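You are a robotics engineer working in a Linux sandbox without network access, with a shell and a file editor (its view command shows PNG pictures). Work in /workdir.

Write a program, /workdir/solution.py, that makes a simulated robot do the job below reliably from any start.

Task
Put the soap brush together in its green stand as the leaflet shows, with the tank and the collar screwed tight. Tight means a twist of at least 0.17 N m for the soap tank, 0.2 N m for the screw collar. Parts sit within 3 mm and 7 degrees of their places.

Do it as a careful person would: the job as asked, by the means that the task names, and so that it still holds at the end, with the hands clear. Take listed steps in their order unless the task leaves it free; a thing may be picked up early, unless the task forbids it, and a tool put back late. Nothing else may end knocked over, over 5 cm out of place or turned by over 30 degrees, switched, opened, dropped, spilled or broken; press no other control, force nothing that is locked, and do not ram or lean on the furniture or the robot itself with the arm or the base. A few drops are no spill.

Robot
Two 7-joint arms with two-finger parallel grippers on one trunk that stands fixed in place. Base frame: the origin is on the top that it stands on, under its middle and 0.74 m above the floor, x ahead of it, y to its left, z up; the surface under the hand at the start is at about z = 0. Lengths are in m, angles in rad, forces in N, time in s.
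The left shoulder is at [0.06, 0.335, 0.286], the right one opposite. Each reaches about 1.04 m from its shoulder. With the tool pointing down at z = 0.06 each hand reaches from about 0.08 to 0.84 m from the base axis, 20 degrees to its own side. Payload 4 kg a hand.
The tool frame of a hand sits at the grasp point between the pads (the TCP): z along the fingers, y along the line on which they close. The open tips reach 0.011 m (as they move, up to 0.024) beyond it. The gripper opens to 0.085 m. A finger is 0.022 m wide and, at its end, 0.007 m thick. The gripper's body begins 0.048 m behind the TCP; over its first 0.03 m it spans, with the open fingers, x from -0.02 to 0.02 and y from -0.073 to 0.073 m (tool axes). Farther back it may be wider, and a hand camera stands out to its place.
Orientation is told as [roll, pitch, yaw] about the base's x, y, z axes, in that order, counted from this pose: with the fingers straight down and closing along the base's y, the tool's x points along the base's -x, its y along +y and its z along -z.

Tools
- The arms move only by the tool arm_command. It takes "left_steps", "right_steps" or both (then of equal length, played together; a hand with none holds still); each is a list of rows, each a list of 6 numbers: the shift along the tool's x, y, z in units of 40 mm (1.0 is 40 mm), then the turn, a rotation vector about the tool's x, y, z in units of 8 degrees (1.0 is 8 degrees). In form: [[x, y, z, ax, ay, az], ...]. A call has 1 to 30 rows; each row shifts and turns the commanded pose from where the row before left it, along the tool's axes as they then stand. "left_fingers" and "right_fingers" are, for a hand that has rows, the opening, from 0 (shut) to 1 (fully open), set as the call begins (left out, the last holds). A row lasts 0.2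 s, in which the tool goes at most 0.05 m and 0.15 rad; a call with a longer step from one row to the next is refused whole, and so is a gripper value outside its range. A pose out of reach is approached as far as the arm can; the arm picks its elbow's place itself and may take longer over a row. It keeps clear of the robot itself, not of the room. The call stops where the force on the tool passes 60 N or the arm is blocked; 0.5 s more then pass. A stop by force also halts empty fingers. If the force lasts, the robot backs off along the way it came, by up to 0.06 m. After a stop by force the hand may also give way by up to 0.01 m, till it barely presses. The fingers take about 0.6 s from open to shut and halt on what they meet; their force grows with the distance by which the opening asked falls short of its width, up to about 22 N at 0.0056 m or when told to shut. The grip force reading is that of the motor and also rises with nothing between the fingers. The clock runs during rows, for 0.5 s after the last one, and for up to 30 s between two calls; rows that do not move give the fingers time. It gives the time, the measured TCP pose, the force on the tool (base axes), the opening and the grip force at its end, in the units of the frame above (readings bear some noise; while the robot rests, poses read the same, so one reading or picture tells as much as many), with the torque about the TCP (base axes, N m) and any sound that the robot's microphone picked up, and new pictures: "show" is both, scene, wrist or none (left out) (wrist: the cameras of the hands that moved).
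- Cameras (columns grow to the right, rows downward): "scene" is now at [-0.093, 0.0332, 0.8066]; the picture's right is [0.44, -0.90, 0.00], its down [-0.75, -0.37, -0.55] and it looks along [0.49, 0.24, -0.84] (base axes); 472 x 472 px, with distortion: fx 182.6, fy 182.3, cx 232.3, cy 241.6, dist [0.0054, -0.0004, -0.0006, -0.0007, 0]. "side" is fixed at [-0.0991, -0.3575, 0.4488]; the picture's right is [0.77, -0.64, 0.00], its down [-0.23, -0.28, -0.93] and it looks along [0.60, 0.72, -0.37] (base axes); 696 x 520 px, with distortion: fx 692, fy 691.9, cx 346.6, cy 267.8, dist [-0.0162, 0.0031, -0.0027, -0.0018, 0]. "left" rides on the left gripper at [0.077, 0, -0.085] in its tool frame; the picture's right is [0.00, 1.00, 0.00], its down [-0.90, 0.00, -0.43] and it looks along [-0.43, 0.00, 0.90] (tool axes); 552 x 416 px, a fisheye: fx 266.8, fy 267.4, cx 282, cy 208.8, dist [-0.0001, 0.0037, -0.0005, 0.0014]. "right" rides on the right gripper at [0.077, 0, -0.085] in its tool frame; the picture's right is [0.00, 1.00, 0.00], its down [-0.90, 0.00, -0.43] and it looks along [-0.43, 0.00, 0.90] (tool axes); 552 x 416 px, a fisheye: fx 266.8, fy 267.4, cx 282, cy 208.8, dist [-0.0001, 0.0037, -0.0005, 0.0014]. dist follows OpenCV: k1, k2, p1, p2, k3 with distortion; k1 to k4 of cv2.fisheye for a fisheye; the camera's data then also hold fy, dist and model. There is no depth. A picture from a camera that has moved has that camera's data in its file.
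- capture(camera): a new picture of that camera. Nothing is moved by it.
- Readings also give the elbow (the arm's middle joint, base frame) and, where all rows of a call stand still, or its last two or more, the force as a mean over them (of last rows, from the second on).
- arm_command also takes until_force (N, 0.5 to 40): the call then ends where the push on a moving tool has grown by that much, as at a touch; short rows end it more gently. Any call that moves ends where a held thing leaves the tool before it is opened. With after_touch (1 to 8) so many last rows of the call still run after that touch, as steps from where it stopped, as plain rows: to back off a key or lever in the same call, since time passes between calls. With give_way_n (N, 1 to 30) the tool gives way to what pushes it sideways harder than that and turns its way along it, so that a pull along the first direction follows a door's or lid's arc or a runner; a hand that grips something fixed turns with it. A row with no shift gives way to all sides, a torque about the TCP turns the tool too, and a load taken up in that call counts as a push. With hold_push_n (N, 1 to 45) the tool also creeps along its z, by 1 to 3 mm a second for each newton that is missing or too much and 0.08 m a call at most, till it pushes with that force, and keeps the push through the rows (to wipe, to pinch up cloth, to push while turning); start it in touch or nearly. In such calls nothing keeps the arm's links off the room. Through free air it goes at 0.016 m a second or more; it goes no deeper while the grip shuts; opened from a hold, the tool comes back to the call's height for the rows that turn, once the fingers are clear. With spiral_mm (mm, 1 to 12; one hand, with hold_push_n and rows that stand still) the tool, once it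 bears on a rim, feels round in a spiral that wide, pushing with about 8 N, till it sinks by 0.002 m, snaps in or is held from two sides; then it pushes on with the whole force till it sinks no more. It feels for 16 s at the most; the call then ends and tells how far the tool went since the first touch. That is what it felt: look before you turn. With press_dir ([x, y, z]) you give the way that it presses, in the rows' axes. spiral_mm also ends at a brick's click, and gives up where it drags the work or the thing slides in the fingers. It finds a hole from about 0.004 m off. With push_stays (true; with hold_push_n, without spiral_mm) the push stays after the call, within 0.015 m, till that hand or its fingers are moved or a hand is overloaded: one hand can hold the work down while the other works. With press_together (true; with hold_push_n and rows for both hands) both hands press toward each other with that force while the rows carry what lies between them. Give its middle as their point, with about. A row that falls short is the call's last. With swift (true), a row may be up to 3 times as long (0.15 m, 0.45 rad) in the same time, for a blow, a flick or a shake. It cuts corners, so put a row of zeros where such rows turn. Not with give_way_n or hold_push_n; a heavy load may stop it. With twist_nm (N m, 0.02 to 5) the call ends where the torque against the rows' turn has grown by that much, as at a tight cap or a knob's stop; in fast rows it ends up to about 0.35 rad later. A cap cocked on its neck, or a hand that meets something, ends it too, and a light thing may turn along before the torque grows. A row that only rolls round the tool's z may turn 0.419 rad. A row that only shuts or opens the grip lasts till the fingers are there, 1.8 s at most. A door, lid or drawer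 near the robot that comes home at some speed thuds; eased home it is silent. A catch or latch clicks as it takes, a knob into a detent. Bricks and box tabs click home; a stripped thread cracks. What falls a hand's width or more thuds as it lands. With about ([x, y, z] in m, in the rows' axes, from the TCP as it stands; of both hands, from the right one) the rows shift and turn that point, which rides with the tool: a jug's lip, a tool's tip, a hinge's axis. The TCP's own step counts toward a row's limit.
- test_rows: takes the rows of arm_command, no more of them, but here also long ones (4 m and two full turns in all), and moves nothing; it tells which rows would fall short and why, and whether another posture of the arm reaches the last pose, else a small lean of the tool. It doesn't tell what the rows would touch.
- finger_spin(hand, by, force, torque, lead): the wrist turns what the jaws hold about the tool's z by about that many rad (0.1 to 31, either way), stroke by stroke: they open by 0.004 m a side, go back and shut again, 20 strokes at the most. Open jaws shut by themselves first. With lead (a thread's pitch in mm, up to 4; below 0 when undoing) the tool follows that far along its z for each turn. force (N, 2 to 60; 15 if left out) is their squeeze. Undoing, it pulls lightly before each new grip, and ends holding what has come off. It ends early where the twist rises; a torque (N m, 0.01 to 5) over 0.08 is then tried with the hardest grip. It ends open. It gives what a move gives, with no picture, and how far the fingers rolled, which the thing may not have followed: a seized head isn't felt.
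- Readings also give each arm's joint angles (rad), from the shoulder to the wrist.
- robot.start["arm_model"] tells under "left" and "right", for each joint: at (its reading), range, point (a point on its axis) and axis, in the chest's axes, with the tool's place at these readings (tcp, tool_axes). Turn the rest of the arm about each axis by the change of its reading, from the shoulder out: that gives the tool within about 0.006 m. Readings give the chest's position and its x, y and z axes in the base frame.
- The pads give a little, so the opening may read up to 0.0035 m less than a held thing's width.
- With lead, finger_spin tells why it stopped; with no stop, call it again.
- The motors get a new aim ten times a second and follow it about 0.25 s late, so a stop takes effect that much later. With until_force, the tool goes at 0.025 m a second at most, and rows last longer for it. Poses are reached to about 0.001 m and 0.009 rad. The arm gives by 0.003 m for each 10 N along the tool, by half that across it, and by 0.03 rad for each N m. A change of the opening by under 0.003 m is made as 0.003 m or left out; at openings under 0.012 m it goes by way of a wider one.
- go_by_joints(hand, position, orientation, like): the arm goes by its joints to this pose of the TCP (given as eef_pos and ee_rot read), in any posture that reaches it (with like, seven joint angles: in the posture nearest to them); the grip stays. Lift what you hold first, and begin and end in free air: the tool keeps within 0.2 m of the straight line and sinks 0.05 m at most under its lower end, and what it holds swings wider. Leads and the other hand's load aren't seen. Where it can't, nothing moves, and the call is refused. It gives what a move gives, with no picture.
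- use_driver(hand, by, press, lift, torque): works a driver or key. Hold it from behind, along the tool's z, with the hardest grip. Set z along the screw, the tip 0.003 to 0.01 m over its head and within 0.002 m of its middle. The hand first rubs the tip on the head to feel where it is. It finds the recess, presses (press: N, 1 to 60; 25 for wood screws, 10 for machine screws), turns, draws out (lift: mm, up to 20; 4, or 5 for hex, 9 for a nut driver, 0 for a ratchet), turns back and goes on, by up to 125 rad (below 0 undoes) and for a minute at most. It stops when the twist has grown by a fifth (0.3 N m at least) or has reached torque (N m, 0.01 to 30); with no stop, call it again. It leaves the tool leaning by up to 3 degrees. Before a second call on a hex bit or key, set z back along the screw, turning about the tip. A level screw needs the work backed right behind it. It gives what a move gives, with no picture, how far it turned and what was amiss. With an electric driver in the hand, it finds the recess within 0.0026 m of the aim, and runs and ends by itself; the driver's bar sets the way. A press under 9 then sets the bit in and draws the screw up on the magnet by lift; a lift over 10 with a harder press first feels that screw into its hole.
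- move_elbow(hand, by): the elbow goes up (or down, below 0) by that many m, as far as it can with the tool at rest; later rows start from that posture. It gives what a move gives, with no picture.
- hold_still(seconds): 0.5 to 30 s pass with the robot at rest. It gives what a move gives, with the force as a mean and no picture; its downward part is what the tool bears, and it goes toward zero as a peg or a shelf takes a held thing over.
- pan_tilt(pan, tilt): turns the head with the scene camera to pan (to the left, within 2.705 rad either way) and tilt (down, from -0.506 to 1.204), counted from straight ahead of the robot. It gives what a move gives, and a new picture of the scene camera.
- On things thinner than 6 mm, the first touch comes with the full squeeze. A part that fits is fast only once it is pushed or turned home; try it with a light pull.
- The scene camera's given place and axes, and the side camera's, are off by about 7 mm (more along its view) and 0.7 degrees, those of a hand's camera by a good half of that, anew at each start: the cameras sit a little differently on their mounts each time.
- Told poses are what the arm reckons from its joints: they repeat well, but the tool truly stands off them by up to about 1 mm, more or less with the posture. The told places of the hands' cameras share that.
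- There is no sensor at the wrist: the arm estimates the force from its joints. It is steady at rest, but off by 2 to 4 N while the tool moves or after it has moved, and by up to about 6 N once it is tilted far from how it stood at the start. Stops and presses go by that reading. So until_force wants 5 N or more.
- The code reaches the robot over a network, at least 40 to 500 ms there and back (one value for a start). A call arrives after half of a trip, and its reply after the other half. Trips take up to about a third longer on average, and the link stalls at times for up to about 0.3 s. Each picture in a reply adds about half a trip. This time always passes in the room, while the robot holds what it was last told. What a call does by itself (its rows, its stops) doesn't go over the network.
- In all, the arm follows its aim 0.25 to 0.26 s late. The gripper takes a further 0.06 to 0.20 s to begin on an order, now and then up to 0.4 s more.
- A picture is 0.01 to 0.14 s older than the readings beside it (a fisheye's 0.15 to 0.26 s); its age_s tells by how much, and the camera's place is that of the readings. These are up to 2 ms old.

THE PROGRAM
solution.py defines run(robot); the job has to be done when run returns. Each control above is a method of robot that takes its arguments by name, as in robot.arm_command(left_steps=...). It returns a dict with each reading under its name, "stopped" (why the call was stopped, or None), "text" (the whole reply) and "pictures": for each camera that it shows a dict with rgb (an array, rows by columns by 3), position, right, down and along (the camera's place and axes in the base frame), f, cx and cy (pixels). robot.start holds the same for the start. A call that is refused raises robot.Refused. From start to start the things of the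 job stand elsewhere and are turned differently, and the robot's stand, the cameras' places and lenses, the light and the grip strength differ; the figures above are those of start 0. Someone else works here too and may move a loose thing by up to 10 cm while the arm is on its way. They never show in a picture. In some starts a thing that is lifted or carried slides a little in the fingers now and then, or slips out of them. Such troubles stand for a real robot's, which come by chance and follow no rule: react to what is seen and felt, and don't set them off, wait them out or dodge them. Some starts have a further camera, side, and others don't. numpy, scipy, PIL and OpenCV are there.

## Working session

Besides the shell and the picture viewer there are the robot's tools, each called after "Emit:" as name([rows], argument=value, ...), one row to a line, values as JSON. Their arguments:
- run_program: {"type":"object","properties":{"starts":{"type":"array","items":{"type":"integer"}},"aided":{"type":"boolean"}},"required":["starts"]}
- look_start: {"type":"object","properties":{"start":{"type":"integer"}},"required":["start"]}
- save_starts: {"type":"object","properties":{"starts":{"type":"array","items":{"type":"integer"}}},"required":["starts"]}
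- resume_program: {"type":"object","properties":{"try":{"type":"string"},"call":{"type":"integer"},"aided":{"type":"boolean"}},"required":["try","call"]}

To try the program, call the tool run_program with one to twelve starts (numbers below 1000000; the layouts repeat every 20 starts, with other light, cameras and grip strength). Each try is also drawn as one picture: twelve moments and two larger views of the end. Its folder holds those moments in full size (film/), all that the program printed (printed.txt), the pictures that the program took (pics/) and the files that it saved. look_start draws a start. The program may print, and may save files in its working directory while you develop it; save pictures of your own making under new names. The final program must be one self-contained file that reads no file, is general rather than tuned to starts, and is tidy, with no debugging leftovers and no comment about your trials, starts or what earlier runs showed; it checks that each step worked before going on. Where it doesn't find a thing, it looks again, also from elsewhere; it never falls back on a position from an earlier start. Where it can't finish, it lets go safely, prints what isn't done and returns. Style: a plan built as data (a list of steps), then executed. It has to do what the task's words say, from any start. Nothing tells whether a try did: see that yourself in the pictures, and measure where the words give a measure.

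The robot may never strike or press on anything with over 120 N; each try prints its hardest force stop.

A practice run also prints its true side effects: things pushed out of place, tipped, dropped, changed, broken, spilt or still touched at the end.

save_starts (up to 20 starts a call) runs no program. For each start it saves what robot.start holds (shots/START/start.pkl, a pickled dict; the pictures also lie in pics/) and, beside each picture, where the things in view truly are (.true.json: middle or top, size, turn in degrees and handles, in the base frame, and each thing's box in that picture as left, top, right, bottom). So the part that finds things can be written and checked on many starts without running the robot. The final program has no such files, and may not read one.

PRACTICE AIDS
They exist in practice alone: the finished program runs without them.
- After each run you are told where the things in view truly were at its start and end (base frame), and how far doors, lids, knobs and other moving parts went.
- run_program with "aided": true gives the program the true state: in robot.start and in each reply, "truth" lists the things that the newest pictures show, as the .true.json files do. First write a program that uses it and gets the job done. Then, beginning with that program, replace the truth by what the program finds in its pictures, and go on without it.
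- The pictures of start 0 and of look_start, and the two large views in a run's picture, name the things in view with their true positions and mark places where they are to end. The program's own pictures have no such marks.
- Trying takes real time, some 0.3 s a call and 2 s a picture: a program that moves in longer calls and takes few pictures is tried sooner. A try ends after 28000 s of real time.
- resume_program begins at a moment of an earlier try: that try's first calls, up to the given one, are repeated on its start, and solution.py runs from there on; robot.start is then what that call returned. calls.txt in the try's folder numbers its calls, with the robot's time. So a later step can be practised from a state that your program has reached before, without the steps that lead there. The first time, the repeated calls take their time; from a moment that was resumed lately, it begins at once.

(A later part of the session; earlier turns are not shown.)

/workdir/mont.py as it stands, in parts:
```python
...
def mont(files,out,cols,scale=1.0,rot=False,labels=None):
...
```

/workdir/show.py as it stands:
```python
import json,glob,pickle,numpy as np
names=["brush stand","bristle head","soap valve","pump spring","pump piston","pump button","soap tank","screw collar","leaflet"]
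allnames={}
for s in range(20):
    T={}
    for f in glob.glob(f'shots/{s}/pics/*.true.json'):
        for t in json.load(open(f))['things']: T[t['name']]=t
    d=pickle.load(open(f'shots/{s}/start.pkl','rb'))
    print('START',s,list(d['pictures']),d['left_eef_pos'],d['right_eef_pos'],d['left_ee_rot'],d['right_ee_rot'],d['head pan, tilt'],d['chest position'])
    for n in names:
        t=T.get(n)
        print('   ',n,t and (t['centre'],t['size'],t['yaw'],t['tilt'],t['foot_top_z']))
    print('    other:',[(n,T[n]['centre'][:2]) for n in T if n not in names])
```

```bash
cd /workdir && ls && ls src dev runs && cat src/a_geometry.py && cat dev/base.py && cat dev/survey.py && cat mont.py
```

```text
dev
mont.py
pics
runs
shots
show.py
solution.py
src
start0
t1.py
t2.py
t3.py
t4.py
v
dev:
base.py
e1.py
e10.py
e11.py
e12.py
e13.py
e14.py
e15.py
e16.py
e17.py
e2.py
e3.py
e4.py
e5.py
e6.py
e7.py
e8.py
e9.py
hops.py
kin.py
survey.py

runs:
002_start0
003_start0
004_start3
005_start3
006_start3
007_start3
008_start3
009_start3
010_start3
011_start3
012_start3
013_start3
014_start3
015_start3
016_start3
017_start3
018_start3
019_start3
020_start0
020_start1
020_start10
020_start12
020_start14
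020_start15
020_start17
020_start2
020_start4
020_start5
020_start7
020_start8

src:
a_geometry.py
import math
from dataclasses import dataclass

import cv2
import numpy as np
from scipy import ndimage
from scipy.optimize import least_squares
from scipy.spatial.transform import Rotation

MM = 0.001
UP = np.array([0.0, 0.0, 1.0])
HANDS = ("left", "right")


class Trouble(Exception):
    """A step cannot be carried out as things stand."""


# ---------------------------------------------------------------- geometry

ZERO_TOOL = np.diag([-1.0, 1.0, -1.0])
FULL_OPENING = 0.085


def axes_from_angles(angles):
    return Rotation.from_euler("xyz", angles).as_matrix() @ ZERO_TOOL


def angles_from_axes(axes):
    return Rotation.from_matrix(axes @ ZERO_TOOL).as_euler("xyz")


def level(heading):
    return np.array([math.cos(heading), math.sin(heading), 0.0])


def tool_axes(heading, tilt=0.0):
    """Fingers down with the camera toward `heading`; `tilt` swings the fingers up toward that side."""
    x = math.cos(tilt) * level(heading) + math.sin(tilt) * UP
    z = math.sin(tilt) * level(heading) - math.cos(tilt) * UP
    return np.column_stack([x, np.cross(z, x), z])


def at(xy, z):
    return np.array([xy[0], xy[1], z], float)


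def wrap(angle):
    return (angle + math.pi) % (2 * math.pi) - math.pi


def tip_reach(opening):
    """How far the fingertips stand beyond the TCP; they move on an arc as they close."""
    return math.sqrt(0.0575 ** 2 - (opening / 2 - 0.0057) ** 2) - 0.033


class Kinematics:
    """Forward and inverse kinematics of one arm, from the robot's own model."""

    def __init__(self, start, hand):
        model = start["arm_model"][hand]
        chest, origin = np.array(start["chest axes"], float).T, np.array(start["chest position"], float)
        self.zero, self.limits = np.array(model["at"]), np.array(model["range"])
        self.points = np.array(model["point"]) @ chest.T + origin
        self.axes = np.array(model["axis"]) @ chest.T
        self.axes /= np.linalg.norm(self.axes, axis=1)[:, None]
        self.cross = [np.cross(np.eye(3), axis) for axis in self.axes]
        self.tcp = chest @ np.array(model["tcp"]) + origin
        self.tool = Rotation.from_matrix(chest @ np.array(model["tool_axes"]).T).as_matrix()
        tcp, _, joints, _ = self.forward(np.zeros(7))
        self.shoulder = joints[1]
        self.upper, self.fore, self.hand = np.diff([joints[1, 2], joints[3, 2], joints[5, 2], tcp[2]])

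    def forward(self, q):
        """TCP, tool axes, and a point and the axis of every joint."""
        turn, shift = np.eye(3), np.zeros(3)
        joints, axes = np.zeros((7, 3)), np.zeros((7, 3))
        for i, (angle, k) in enumerate(zip(q - self.zero, self.cross)):
            joints[i], axes[i] = turn @ self.points[i] + shift, turn @ self.axes[i]
            turn = turn @ (np.eye(3) + math.sin(angle) * k + (1 - math.cos(angle)) * k @ k)
            shift = joints[i] - turn @ self.points[i]
        return turn @ self.tcp + shift, turn @ self.tool, joints, axes

    def margin(self, q):
        return min((q - self.limits[:, 0]).min(), (self.limits[:, 1] - q).min())

    def refine(self, position, axes, q):
        """The posture next to q, with the same elbow roll, that gives the pose; None if there is none."""
        q, free = np.array(q, float), [0, 1, 3, 4, 5, 6]
        for _ in range(12):
            tcp, tool, joints, directions = self.forward(q)
            error = np.r_[position - tcp, 0.15 * np.cross(tool.T, axes.T).sum(axis=0)]
            if np.linalg.norm(error) < 2e-4:
                return q
            jacobian = np.vstack([np.cross(directions, tcp - joints).T, 0.3 * directions.T])[:, free]
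            step = jacobian.T @ np.linalg.solve(jacobian @ jacobian.T + 2e-5 * np.eye(6), error)
            q[free] += step * min(1.0, 0.4 / np.abs(step).max())
        return None

    def postures(self, position, axes):
        """Elbow-up postures for a pose, the one with the least wrist roll first."""
        wrist = position - self.hand * axes[:, 2] - self.shoulder
        bend = (wrist @ wrist - self.upper ** 2 - self.fore ** 2) / (2 * self.upper * self.fore)
        if abs(bend) >= 1:
            return []
        q = np.zeros(7)
        q[0] = math.atan2(wrist[1], wrist[0]) * np.sign(self.axes[0, 2])
        q[3] = math.acos(bend)
        q[1] = math.atan2(math.hypot(*wrist[:2]), wrist[2]) - math.atan2(
            self.fore * math.sin(q[3]), self.upper + self.fore * bend)
        _, tool, _, directions = self.forward(q)
        m = tool.T @ axes
        signs = np.sign([directions[4] @ tool[:, 2], directions[5] @ tool[:, 1], directions[6] @ tool[:, 2]])
        roll, pitch = math.atan2(m[1, 2], m[0, 2]), math.acos(np.clip(m[2, 2], -1, 1))
        spin = math.atan2(m[2, 1], -m[2, 0])
        found = []
        for wrist_angles in ([roll, pitch, spin], [roll + math.pi, -pitch, spin + math.pi]):
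            q[4:] = wrap(signs * wrist_angles)
            solved = self.refine(position, axes, q) if self.margin(q) > -0.05 else None
            if solved is not None and self.margin(solved) > 0.03:
                found.append(solved)
        return sorted(found, key=lambda posture: abs(posture[4]))
import math, json, pickle
import numpy as np, cv2
from scipy.spatial.transform import Rotation as Rot

R0 = np.diag([-1.0, 1.0, -1.0])
CAM_P = np.array([0.077, 0, -0.085])
def rpy2R(r): return Rot.from_euler('xyz', r).as_matrix() @ R0
def R2rpy(R): return Rot.from_matrix(R @ R0).as_euler('xyz')
def ori(yaw=0., pitch=0., roll=0.): return rpy2R([roll, pitch, yaw])

class Rig:
    def __init__(s, robot):
        s.r = robot; s.last = robot.start; s.log = []
    def pose(s, h):
        return np.array(s.last[h + '_eef_pos'], float), rpy2R(s.last[h + '_ee_rot'])
    def rows(s, p0, Ra, p1, Rb, step=0.04, turn=0.13):
        rv = Rot.from_matrix(Ra.T @ Rb).as_rotvec()
        n = max(1, math.ceil(np.linalg.norm(p1 - p0) / step), math.ceil(np.linalg.norm(rv) / turn))
        out = []; R = Ra; dR = Rot.from_rotvec(rv / n).as_matrix()
        for i in range(n):
            out.append([*(R.T @ (p1 - p0) / n / 0.04), *(rv / n / math.radians(8))])
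            R = R @ dR
        return [[float(x) for x in r] for r in out]
    def cmd(s, h, rows, **k):
        if 'fingers' in k: k[h + '_fingers'] = k.pop('fingers')
        s.last = s.r.arm_command(**{h + '_steps': rows}, **k)
        if s.last['stopped']: print('STOPPED', s.last['stopped'])
        return s.last
    def move(s, h, p, R=None, step=0.04, **k):
        p0, Ra = s.pose(h)
        if R is None: R = Ra
        rows = s.rows(p0, Ra, np.array(p, float), R, step)
        while len(rows) > 30:
            kk = dict(k); kk.pop('show', None)
            s.cmd(h, rows[:30], **kk); rows = rows[30:]
        o = s.cmd(h, rows, **k)
        q, Rq = s.pose(h)
        print('move', h, np.round(p, 4), 'err', np.round((q - p) * 1000, 1), np.round(Rot.from_matrix(Rq @ R.T).as_rotvec(), 3), 'F', o[h + '_wrist_force'], 'T', o[h + '_torque'], 'w', o[h + '_width'], 't', o['time_s'], 'q', o[h + '_joint angles'], o[h + '_elbow'])
        return o
def truth(o):
    t = o['truth']
    if isinstance(t, dict): t = t.get('things', t)
    return {x['name']: x for x in t}
def tip(w): return 0.011 + math.sqrt(0.0575**2 - (w/2 - 0.0057)**2) - 0.044
NAMES = ["brush stand","bristle head","soap valve","pump spring","pump piston","soap tank","pump button","screw collar"]
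def tr(o, *names):
    T = truth(o)
    for n in names:
        t = T.get(n)
        print('     T', n, t and (t['centre'], t['yaw'], t['tilt'], t['foot_top_z']))
    return T
def fine(g, h, p, R, n=3, **k):
    g.move(h, p, R, **k)
    for i in range(n):
        q, Rq = g.pose(h)
        if np.linalg.norm(q - p) < 0.0004: break
        g.move(h, p, R)
class Rig2(Rig):
    def __init__(s, robot):
        super().__init__(robot)
        s.aim = {h: Rig.pose(s, h) for h in ('left', 'right')}
    def sync(s, h): s.aim[h] = Rig.pose(s, h)
    def move(s, h, p, R=None, step=0.04, quiet=False, **k):
        p0, Ra = s.aim[h]; p = np.array(p, float)
        if R is None: R = Ra
        rows = s.rows(p0, Ra, p, R, step)
        while len(rows) > 30:
            kk = dict(k); kk.pop('show', None)
            s.cmd(h, rows[:30], **kk); rows = rows[30:]
        o = s.cmd(h, rows, **k)
        q, Rq = s.pose(h)
        s.aim[h] = (p, R)
        if o['stopped'] or 'out of reach' in o['text']:
            s.sync(h); print('  SHORT', [l for l in o['text'].split('\n') if 'reach' in l])
        if not quiet: print('move', h, np.round(p, 4), 'err', np.round((q - p) * 1000, 1), np.round(Rot.from_matrix(Rq @ R.T).as_rotvec(), 3), 'F', o[h + '_wrist_force'], 'T', o[h + '_torque'], 'w', o[h + '_width'], 't', o['time_s'], 'q', o[h + '_joint angles'])
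        return o
def extra(o):
    print('   TEXT', [l for l in o['text'].split('\n') if not l.startswith(('left_', 'right_', 'chest', 'head', 'time'))])
def side_R(a, th):
    z = np.array([math.cos(th) * math.cos(a), math.cos(th) * math.sin(a), -math.sin(th)])
    x = np.array([math.sin(th) * math.cos(a), math.sin(th) * math.sin(a), math.cos(th)])
    return np.column_stack([x, np.cross(z, x), z])
def look(o, tag='', h='left'):
    T = truth(o)
    print(tag, h[0], o[h+'_eef_pos'], o[h+'_ee_rot'], 'F', o[h+'_wrist_force'], 'T', o[h+'_torque'], o[h+'_width'], o['time_s'], o[h+'_joint angles'][6], [(n[-5:], T[n]['centre'][:2], T[n]['foot_top_z'][0], T[n]['yaw'], T[n]['tilt']) for n in ('brush stand', 'bristle head', 'soap tank', 'pump button', 'screw collar') if n in T], [l for l in o['text'].split('\n') if not l.startswith(('left', 'right_', 'chest', 'head', 'time'))], o['stopped'])
import pickle
def run(robot):
    K = {h: Kinematics(robot.start, h) for h in HANDS}
    state = {'o': robot.start}
    def go(h, p, heading, tilt=0.):
        q1 = K[h].postures(np.array(p, float), tool_axes(heading, tilt))[0]
        q0 = np.array(state['o'][h + '_joint angles'])
        n = max(1, math.ceil(np.abs((q1 - q0)[:6]).max() / 0.8))
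        for t in np.linspace(0, 1, n + 1)[1:]:
            q = q0 + (q1 - q0) * t; pp, R, _, _ = K[h].forward(q)
            if t == 1: pp, R = np.array(p, float), tool_axes(heading, tilt)
            state['o'] = o = robot.go_by_joints(hand=h, position=pp.tolist(), orientation=angles_from_axes(R).tolist(), like=q.tolist())
        print(h, p, heading, np.round((np.array(o[h + '_eef_pos']) - p) * 1000, 1), np.round(np.array(o[h + '_joint angles']) - q1, 2), o['time_s'], o['stopped'])
    shots = []
    def snap(h):
        o = robot.capture(camera=h)
        shots.append(dict(hand=h, pic=o['pictures'][h], truth=o.get('truth'), pos=state['o'].get(h + '_eef_pos'), rot=state['o'].get(h + '_ee_rot')))
    go('left', [0.29, 0.61, 0.34], 0.87)
    go('right', [0.5, -0.12, 0.33], 0.0); snap('right')
    go('right', [0.32, -0.05, 0.30], -0.9); snap('right')
    go('right', [0.33, 0.10, 0.30], 1.57); snap('right')
    go('right', [0.25, 0.05, 0.30], 2.9); snap('right')
    go('right', [0.355, -0.54, 0.34], -0.6)
    snap('scene')
    go('left', [0.5, 0.36, 0.33], 0.0); snap('left')
    go('left', [0.36, 0.33, 0.30], 1.3); snap('left')
    go('left', [0.5, 0.12, 0.33], 0.0); snap('left')
    go('left', [0.33, 0.17, 0.30], -1.57); snap('left')
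    pickle.dump(shots, open('survey.pkl', 'wb'))
import sys,cv2,numpy as np
def mont(files,out,cols,scale=1.0,rot=False,labels=None):
    ims=[]
    for i,f in enumerate(files):
        im=cv2.imread(f) if isinstance(f,str) else f
        if rot: im=im[::-1,::-1].copy()
        im=cv2.resize(im,None,fx=scale,fy=scale,interpolation=cv2.INTER_CUBIC if scale>1 else cv2.INTER_AREA)
        if labels: cv2.putText(im,str(labels[i]),(5,18),0,0.6,(0,255,255),2)
        ims.append(im)
    h=max(i.shape[0] for i in ims); w=max(i.shape[1] for i in ims)
    rows=(len(ims)+cols-1)//cols
    M=np.zeros((rows*h,cols*w,3),np.uint8)
    for k,im in enumerate(ims):
        M[k//cols*h:k//cols*h+im.shape[0],k%cols*w:k%cols*w+im.shape[1]]=im
    cv2.imwrite(out,M)
```

```bash
cd /workdir && cat > /tmp/v1.py <<'E'
import pickle,sys,cv2
sys.path.insert(0,'/workdir')
from mont import mont
s=sys.argv[1]
S=pickle.load(open(f'runs/020_start{s}/survey.pkl','rb'))
mont([x['pic']['rgb'][:,:,::-1].copy() for x in S],'v/a.png',3,1.0,labels=range(9))
E
python3 /tmp/v1.py 0; python3 -c "
import pickle
S=pickle.load(open('/workdir/runs/020_start0/survey.pkl','rb'))
t=S[4]['truth']
print(type(t)); 
t=t.get('things',t) if isinstance(t,dict) else t
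for x in t: print(x)
"
```

```text
<class 'list'>
{'name': 'brush stand', 'centre': [0.35, 0.363, 0.011], 'size': [0.076, 0.076, 0.022], 'yaw': 145.0, 'tilt': 0, 'foot_top_z': [0.0, 0.022]}
{'name': 'bristle head', 'centre': [0.213, 0.323, 0.019], 'size': [0.054, 0.054, 0.038], 'yaw': 25.0, 'tilt': 0, 'foot_top_z': [0.0, 0.038]}
{'name': 'soap valve', 'centre': [0.331, 0.054, 0.013], 'size': [0.015, 0.015, 0.025], 'yaw': -149.0, 'tilt': 0, 'foot_top_z': [0.0, 0.025]}
{'name': 'pump spring', 'centre': [0.197, 0.191, 0.013], 'size': [0.014, 0.014, 0.026], 'yaw': 69.0, 'tilt': 0, 'foot_top_z': [0.0, 0.026]}
{'name': 'pump piston', 'centre': [0.44, 0.313, 0.014], 'size': [0.019, 0.019, 0.028], 'yaw': -111.0, 'tilt': 0, 'foot_top_z': [0.0, 0.028]}
{'name': 'pump button', 'centre': [0.383, 0.204, 0.01], 'size': [0.033, 0.033, 0.02], 'yaw': 48.0, 'tilt': 0, 'foot_top_z': [0.0, 0.02]}
{'name': 'soap tank', 'centre': [0.409, 0.106, 0.026], 'size': [0.052, 0.052, 0.052], 'yaw': -127.0, 'tilt': 0, 'foot_top_z': [0.0, 0.052]}
{'name': 'screw collar', 'centre': [0.305, 0.244, 0.007], 'size': [0.044, 0.044, 0.014], 'yaw': -36.0, 'tilt': 0, 'foot_top_z': [0.0, 0.014]}
{'name': 'salami slice', 'centre': [0.329, 0.56, 0.021], 'size': [0.1, 0.05, 0.021], 'yaw': -90.0, 'tilt': 0, 'foot_top_z': [0.01, 0.031]}
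{'name': 'drainer base', 'centre': [0.373, -0.525, 0.016], 'size': [0.3, 0.2, 0.032], 'yaw': -90.0, 'tilt': 0, 'foot_top_z': [0.0, 0.032]}
{'name': 'olive slice', 'centre': [0.411, 0.56, 0.021], 'size': [0.1, 0.05, 0.021], 'yaw': -90.0, 'tilt': 0, 'foot_top_z': [0.01, 0.031]}
{'name': 'plate hoop', 'centre': [0.328, -0.323, 0.052], 'size': [0.005, 0.096, 0.095], 'yaw': -90.0, 'tilt': 0, 'foot_top_z': [0.004, 0.099]}
{'name': 'serving board', 'centre': [0.429, 0.56, 0.005], 'size': [0.124, 0.27, 0.01], 'yaw': -90.0, 'tilt': 0, 'foot_top_z': [0.0, 0.01]}
{'name': 'plate hoop', 'centre': [0.328, -0.293, 0.052], 'size': [0.005, 0.096, 0.095], 'yaw': -90.0, 'tilt': 0, 'foot_top_z': [0.004, 0.099]}
{'name': 'garlic dip', 'centre': [0.494, 0.595, 0.024], 'size': [0.044, 0.044, 0.027], 'yaw': -90.0, 'tilt': 0, 'foot_top_z': [0.01, 0.037]}
{'name': 'leaflet', 'centre': [0.637, -0.525, 0.133], 'size': [0.42, 0.193, 0.265], 'yaw': -90.0, 'tilt': 0, 'foot_top_z': [0.0, 0.265]}
```

View /workdir/v/a.png

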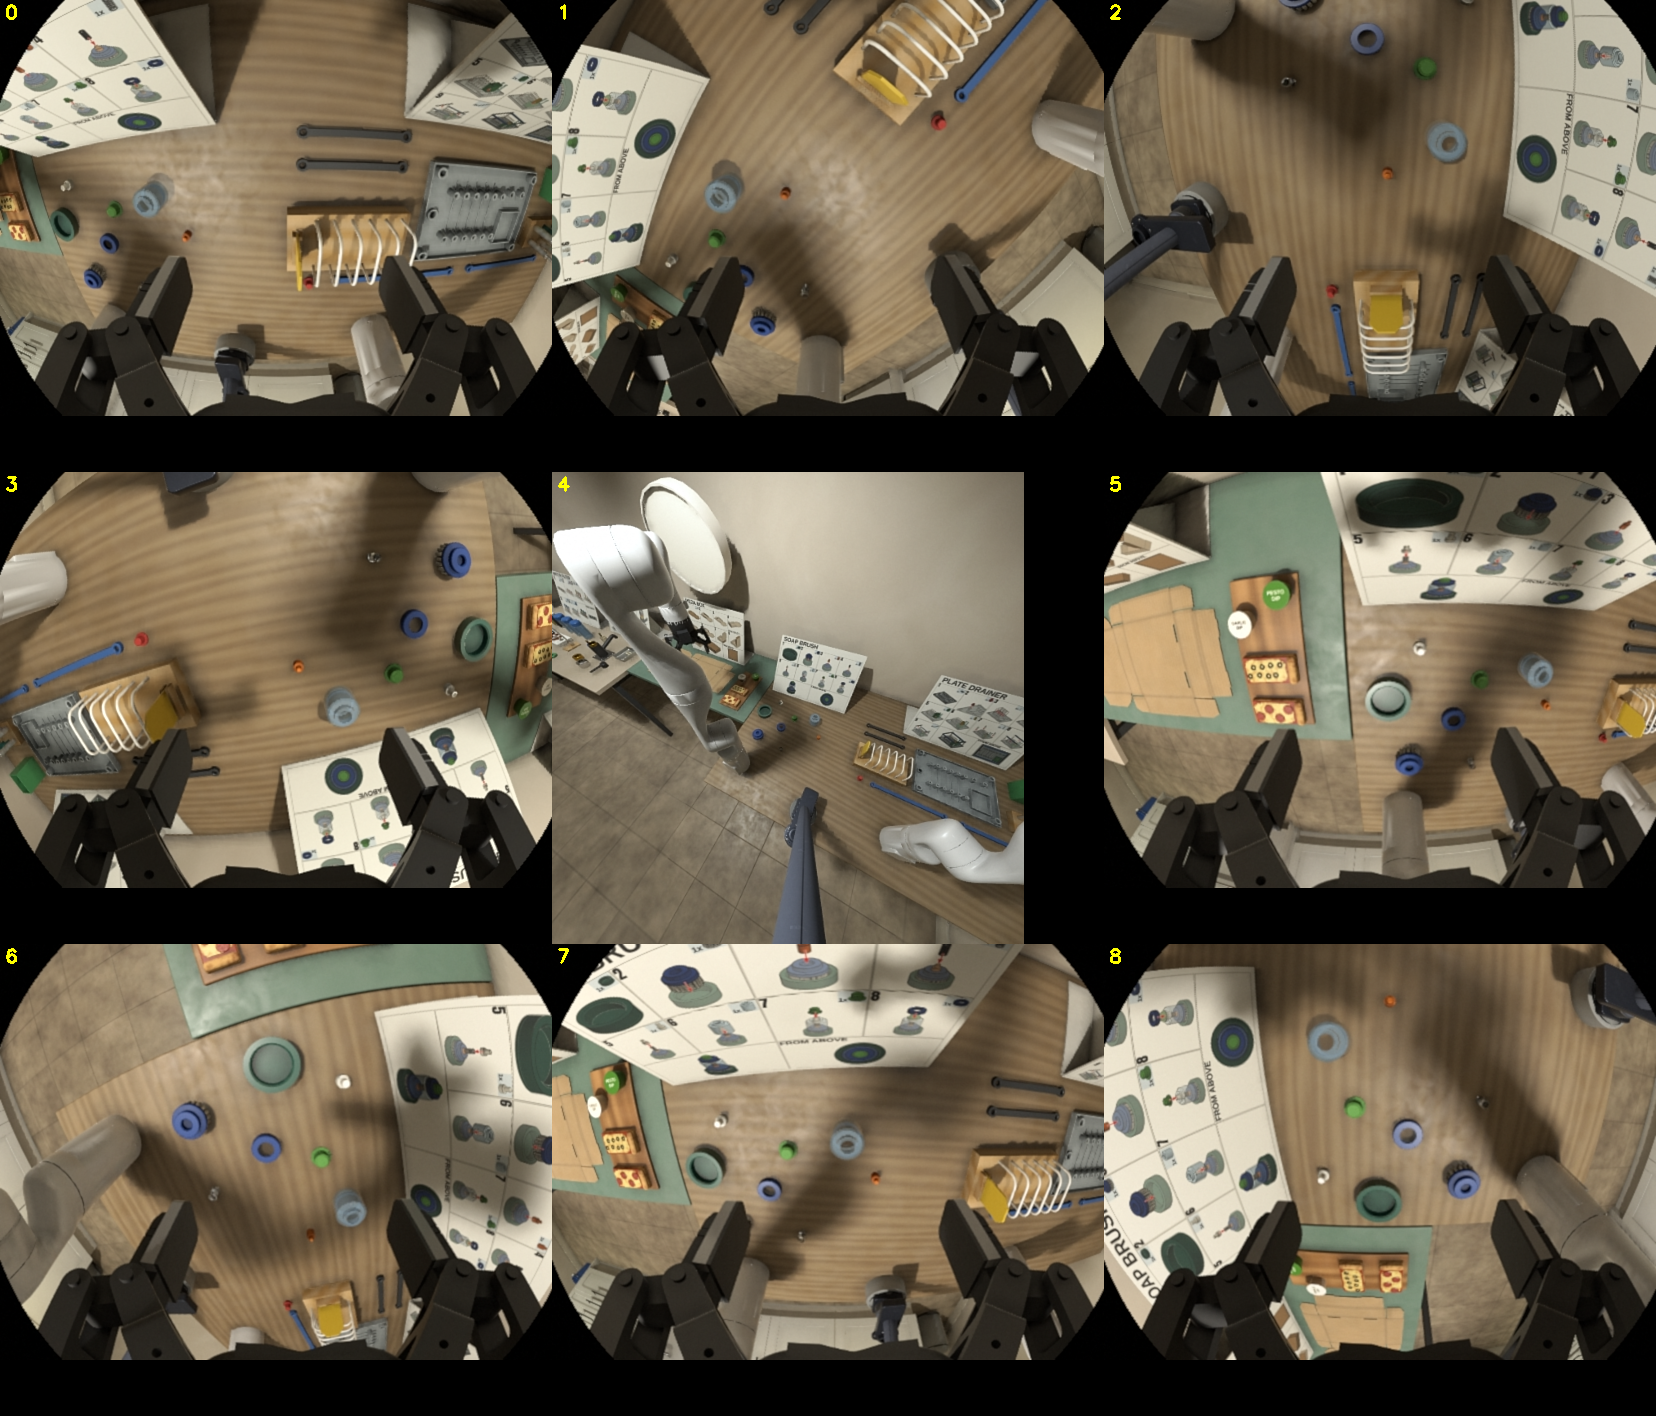

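```bash
cd /workdir && cat > /tmp/v2.py <<'E'
import pickle,sys,cv2
sys.path.insert(0,'/workdir')
from mont import mont
ims=[];lab=[]
for s in [0,1,2,4,5,7,8,10,12,14,15,17]:
    S=pickle.load(open(f'runs/020_start{s}/survey.pkl','rb'))
    ims.append(S[int(sys.argv[1])]['pic']['rgb'][:,:,::-1].copy()); lab.append(s)
mont(ims,'v/a.png',3,1.0,labels=lab)
E
python3 /tmp/v2.py 7; python3 show.py | cut -c1-260 | head -70
```

```text
START 0 ['scene', 'right', 'left', 'side'] [0.3698, 0.4732, 0.3204] [0.3718, 0.0569, 0.2898] [0.0, 0.0, 0.0] [0.002, 0.0, 0.0] [0.461, 0.988] [-0.0002, -0.0, 0.2858]
    brush stand ([0.35, 0.363, 0.011], [0.076, 0.076, 0.022], 145.0, 0, [0.0, 0.022])
    bristle head ([0.213, 0.323, 0.019], [0.054, 0.054, 0.038], 25.0, 0, [0.0, 0.038])
    soap valve ([0.331, 0.054, 0.013], [0.015, 0.015, 0.025], -149.0, 0, [0.0, 0.025])
    pump spring ([0.197, 0.191, 0.013], [0.014, 0.014, 0.026], 69.0, 0, [0.0, 0.026])
    pump piston ([0.44, 0.313, 0.014], [0.019, 0.019, 0.028], -111.0, 0, [0.0, 0.028])
    pump button ([0.383, 0.204, 0.01], [0.033, 0.033, 0.02], 48.0, 0, [0.0, 0.02])
    soap tank ([0.409, 0.106, 0.026], [0.052, 0.052, 0.052], -127.0, 0, [0.0, 0.052])
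    screw collar ([0.305, 0.244, 0.007], [0.044, 0.044, 0.014], -36.0, 0, [0.0, 0.014])
    leaflet ([0.612, 0.195, 0.133], [0.42, 0.193, 0.265], -88.0, 0, [0.0, 0.265])
    other: [('caddy divider', [0.328, -0.143]), ('salami slice', [0.329, 0.56]), ('olive slice', [0.411, 0.56]), ('plate hoop', [0.328, -0.173]), ('serving board', [0.429, 0.56]), ('pesto dip', [0.534, 0.525]), ('garlic dip', [0.494, 0.595])]
START 1 ['scene', 'right', 'left', 'side'] [0.4765, 0.2613, 0.2935] [0.4451, -0.1135, 0.2579] [0.002, -0.004, -0.002] [0.0, 0.0, 0.002] [0.113, 1.119] [-0.0, -0.0, 0.2859]
    brush stand ([0.356, 0.03, 0.011], [0.076, 0.076, 0.022], 89.0, 0, [0.0, 0.022])
    bristle head ([0.363, 0.286, 0.019], [0.054, 0.054, 0.038], 152.0, 0, [0.0, 0.038])
    soap valve ([0.434, 0.127, 0.013], [0.015, 0.015, 0.025], -74.0, 0, [0.0, 0.025])
    pump spring ([0.233, 0.137, 0.013], [0.014, 0.014, 0.026], -22.0, 0, [0.0, 0.026])
    pump piston ([0.391, 0.127, 0.014], [0.019, 0.019, 0.028], 34.0, 0, [0.0, 0.028])
    pump button ([0.264, 0.062, 0.01], [0.033, 0.033, 0.02], -56.0, 0, [0.0, 0.02])
    soap tank ([0.199, -0.014, 0.026], [0.052, 0.052, 0.052], 46.0, 0, [0.0, 0.052])
    screw collar ([0.397, -0.071, 0.007], [0.044, 0.044, 0.014], -70.0, 0, [0.0, 0.014])
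    leaflet ([0.611, 0.09, 0.133], [0.42, 0.193, 0.265], -89.0, 0, [0.0, 0.265])
    other: [('caddy divider', [0.328, -0.193]), ('plate hoop', [0.328, -0.313]), ('short rail', [0.51, -0.285])]
START 2 ['scene', 'right', 'left', 'side'] [0.3976, 0.4851, 0.2855] [0.375, 0.0308, 0.2958] [0.0, 0.0, 0.0] [0.0, 0.0, 0.0] [0.408, 1.124] [0.0, 0.0001, 0.2857]
    brush stand ([0.22, 0.286, 0.011], [0.076, 0.076, 0.022], 130.0, 0, [0.0, 0.022])
    bristle head ([0.313, 0.113, 0.019], [0.054, 0.054, 0.038], 70.0, 0, [0.0, 0.038])
    soap valve ([0.326, 0.222, 0.013], [0.015, 0.015, 0.025], 168.0, 0, [0.0, 0.025])
    pump spring ([0.458, 0.253, 0.013], [0.014, 0.014, 0.026], 158.0, 0, [0.0, 0.026])
    pump piston ([0.358, 0.029, 0.014], [0.019, 0.019, 0.028], 142.0, 0, [0.0, 0.028])
    pump button ([0.228, 0.045, 0.01], [0.033, 0.033, 0.02], 50.0, 0, [0.0, 0.02])
    soap tank ([0.418, 0.143, 0.026], [0.052, 0.052, 0.052], -173.0, 0, [0.0, 0.052])
    screw collar ([0.245, -0.106, 0.007], [0.044, 0.044, 0.014], -90.0, 0, [0.0, 0.014])
    leaflet ([0.633, 0.114, 0.133], [0.42, 0.193, 0.265], -90.0, 0, [0.0, 0.265])
    other: [('olive slice', [0.411, 0.51]), ('salami slice', [0.329, 0.51]), ('serving board', [0.429, 0.51]), ('garlic dip', [0.494, 0.545]), ('pesto dip', [0.534, 0.475]), ('caddy divider', [0.328, -0.193]), ('plate hoop', [0.328, -0.223])]
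START 3 ['scene', 'right', 'left', 'side'] [0.3827, 0.4621, 0.3256] [0.3751, 0.027, 0.2744] [0.0, 0.001, 0.0] [0.0, 0.0, 0.0] [0.162, 0.92] [0.0001, -0.0001, 0.2858]
    brush stand ([0.364, 0.137, 0.011], [0.076, 0.076, 0.022], 129.0, 0, [0.0, 0.022])
    bristle head ([0.482, 0.302, 0.019], [0.054, 0.054, 0.038], 69.0, 0, [0.0, 0.038])
    soap valve ([0.367, 0.303, 0.013], [0.015, 0.015, 0.025], -83.0, 0, [0.0, 0.025])
    pump spring ([0.269, 0.08, 0.013], [0.014, 0.014, 0.026], -114.0, 0, [0.0, 0.026])
    pump piston ([0.243, 0.19, 0.014], [0.019, 0.019, 0.028], -60.0, 0, [0.0, 0.028])
    pump button ([0.443, -0.129, 0.01], [0.033, 0.033, 0.02], -62.0, 0, [0.0, 0.02])
    soap tank ([0.271, 0.006, 0.026], [0.052, 0.052, 0.052], 73.0, 0, [0.0, 0.052])
    screw collar ([0.491, 0.196, 0.007], [0.044, 0.044, 0.014], 78.0, 0, [0.0, 0.014])
    leaflet ([0.637, 0.11, 0.133], [0.42, 0.193, 0.265], -90.0, 0, [0.0, 0.265])
    other: [('caddy divider', [0.328, -0.193]), ('olive slice', [0.411, 0.51]), ('salami slice', [0.329, 0.51]), ('serving board', [0.429, 0.51]), ('plate hoop', [0.328, -0.223]), ('garlic dip', [0.494, 0.545]), ('pesto dip', [0.534, 0.475])]
START 4 ['scene', 'right', 'left', 'side'] [0.4263, 0.62, 0.2604] [0.3714, 0.0588, 0.2967] [0.0, 0.0, 0.0] [0.0, 0.0, 0.0] [0.565, 1.201] [0.0, 0.0002, 0.2857]
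    brush stand ([0.27, 0.118, 0.011], [0.076, 0.076, 0.022], 27.0, 0, [0.0, 0.022])
    bristle head ([0.379, 0.408, 0.019], [0.054, 0.054, 0.038], 62.0, 0, [0.0, 0.038])
    soap valve ([0.221, 0.345, 0.013], [0.015, 0.015, 0.025], -18.0, 0, [0.0, 0.025])
    pump spring ([0.156, 0.234, 0.013], [0.014, 0.014, 0.026], 108.0, 0, [0.0, 0.026])
    pump piston ([0.319, 0.243, 0.014], [0.019, 0.019, 0.028], 102.0, 0, [0.0, 0.028])
    pump button ([0.361, 0.135, 0.01], [0.033, 0.033, 0.02], -84.0, 0, [0.0, 0.02])
    soap tank ([0.381, 0.275, 0.026], [0.052, 0.052, 0.052], 74.0, 0, [0.0, 0.052])
    screw collar ([0.465, 0.099, 0.007], [0.044, 0.044, 0.014], 15.0, 0, [0.0, 0.014])
    leaflet None
    other: [('olive slice', [0.411, 0.61]), ('garlic dip', [0.494, 0.645]), ('serving board', [0.429, 0.61]), ('salami slice', [0.329, 0.61]), ('pesto dip', [0.534, 0.575]), ('caddy divider', [0.328, -0.093]), ('plate hoop', [0.328, -0.153])]
START 5 ['scene', 'right', 'left', 'side'] [0.4655, 0.4584, 0.3265] [0.3751, -0.0263, 0.3183] [0.002, 0.002, 0.0] [0.0, 0.0, -0.002] [0.016, 1.121] [-0.0001, 0.0001, 0.2857]
    brush stand ([0.194, 0.067, 0.011], [0.076, 0.076, 0.022], -75.0, 0, [0.0, 0.022])
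    bristle head ([0.332, 0.272, 0.019], [0.054, 0.054, 0.038], 37.0, 0, [0.0, 0.038])
    soap valve ([0.206, 0.195, 0.013], [0.015, 0.015, 0.025], 69.0, 0, [0.0, 0.025])
    pump spring ([0.376, 0.148, 0.013], [0.014, 0.014, 0.026], 133.0, 0, [0.0, 0.026])
    pump piston ([0.507, 0.273, 0.014], [0.019, 0.019, 0.028], 105.0, 0, [0.0, 0.028])
    pump button ([0.475, 0.173, 0.01], [0.033, 0.033, 0.02], -105.0, 0, [0.0, 0.02])
    soap tank ([0.272, -0.083, 0.026], [0.052, 0.052, 0.052], -35.0, 0, [0.0, 0.052])
    screw collar ([0.284, 0.16, 0.007], [0.044, 0.044, 0.014], -135.0, 0, [0.0, 0.014])
    leaflet None
    other: [('caddy divider', [0.328, -0.193]), ('pesto dip', [0.534, 0.475]), ('garlic dip', [0.494, 0.545]), ('olive slice', [0.411, 0.51]), ('plate hoop', [0.328, -0.253]), ('serving board', [0.429, 0.51]), ('salami slice', [0.329, 0.51])]
START 6 ['scene', 'right', 'left', 'side'] [0.4473, 0.6053, 0.2477] [0.3761, 0.0147, 0.315] [0.0, 0.0, 0.0] [0.0, 0.001, -0.002] [0.267, 1.047] [0.0001, -0.0001, 0.2858]
    brush stand ([0.376, 0.261, 0.011], [0.076, 0.076, 0.022], -146.0, 0, [0.0, 0.022])
    bristle head ([0.384, 0.135, 0.019], [0.054, 0.054, 0.038], 70.0, 0, [0.0, 0.038])
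    soap valve ([0.547, 0.413, 0.013], [0.015, 0.015, 0.025], 152.0, 0, [0.0, 0.025])
```

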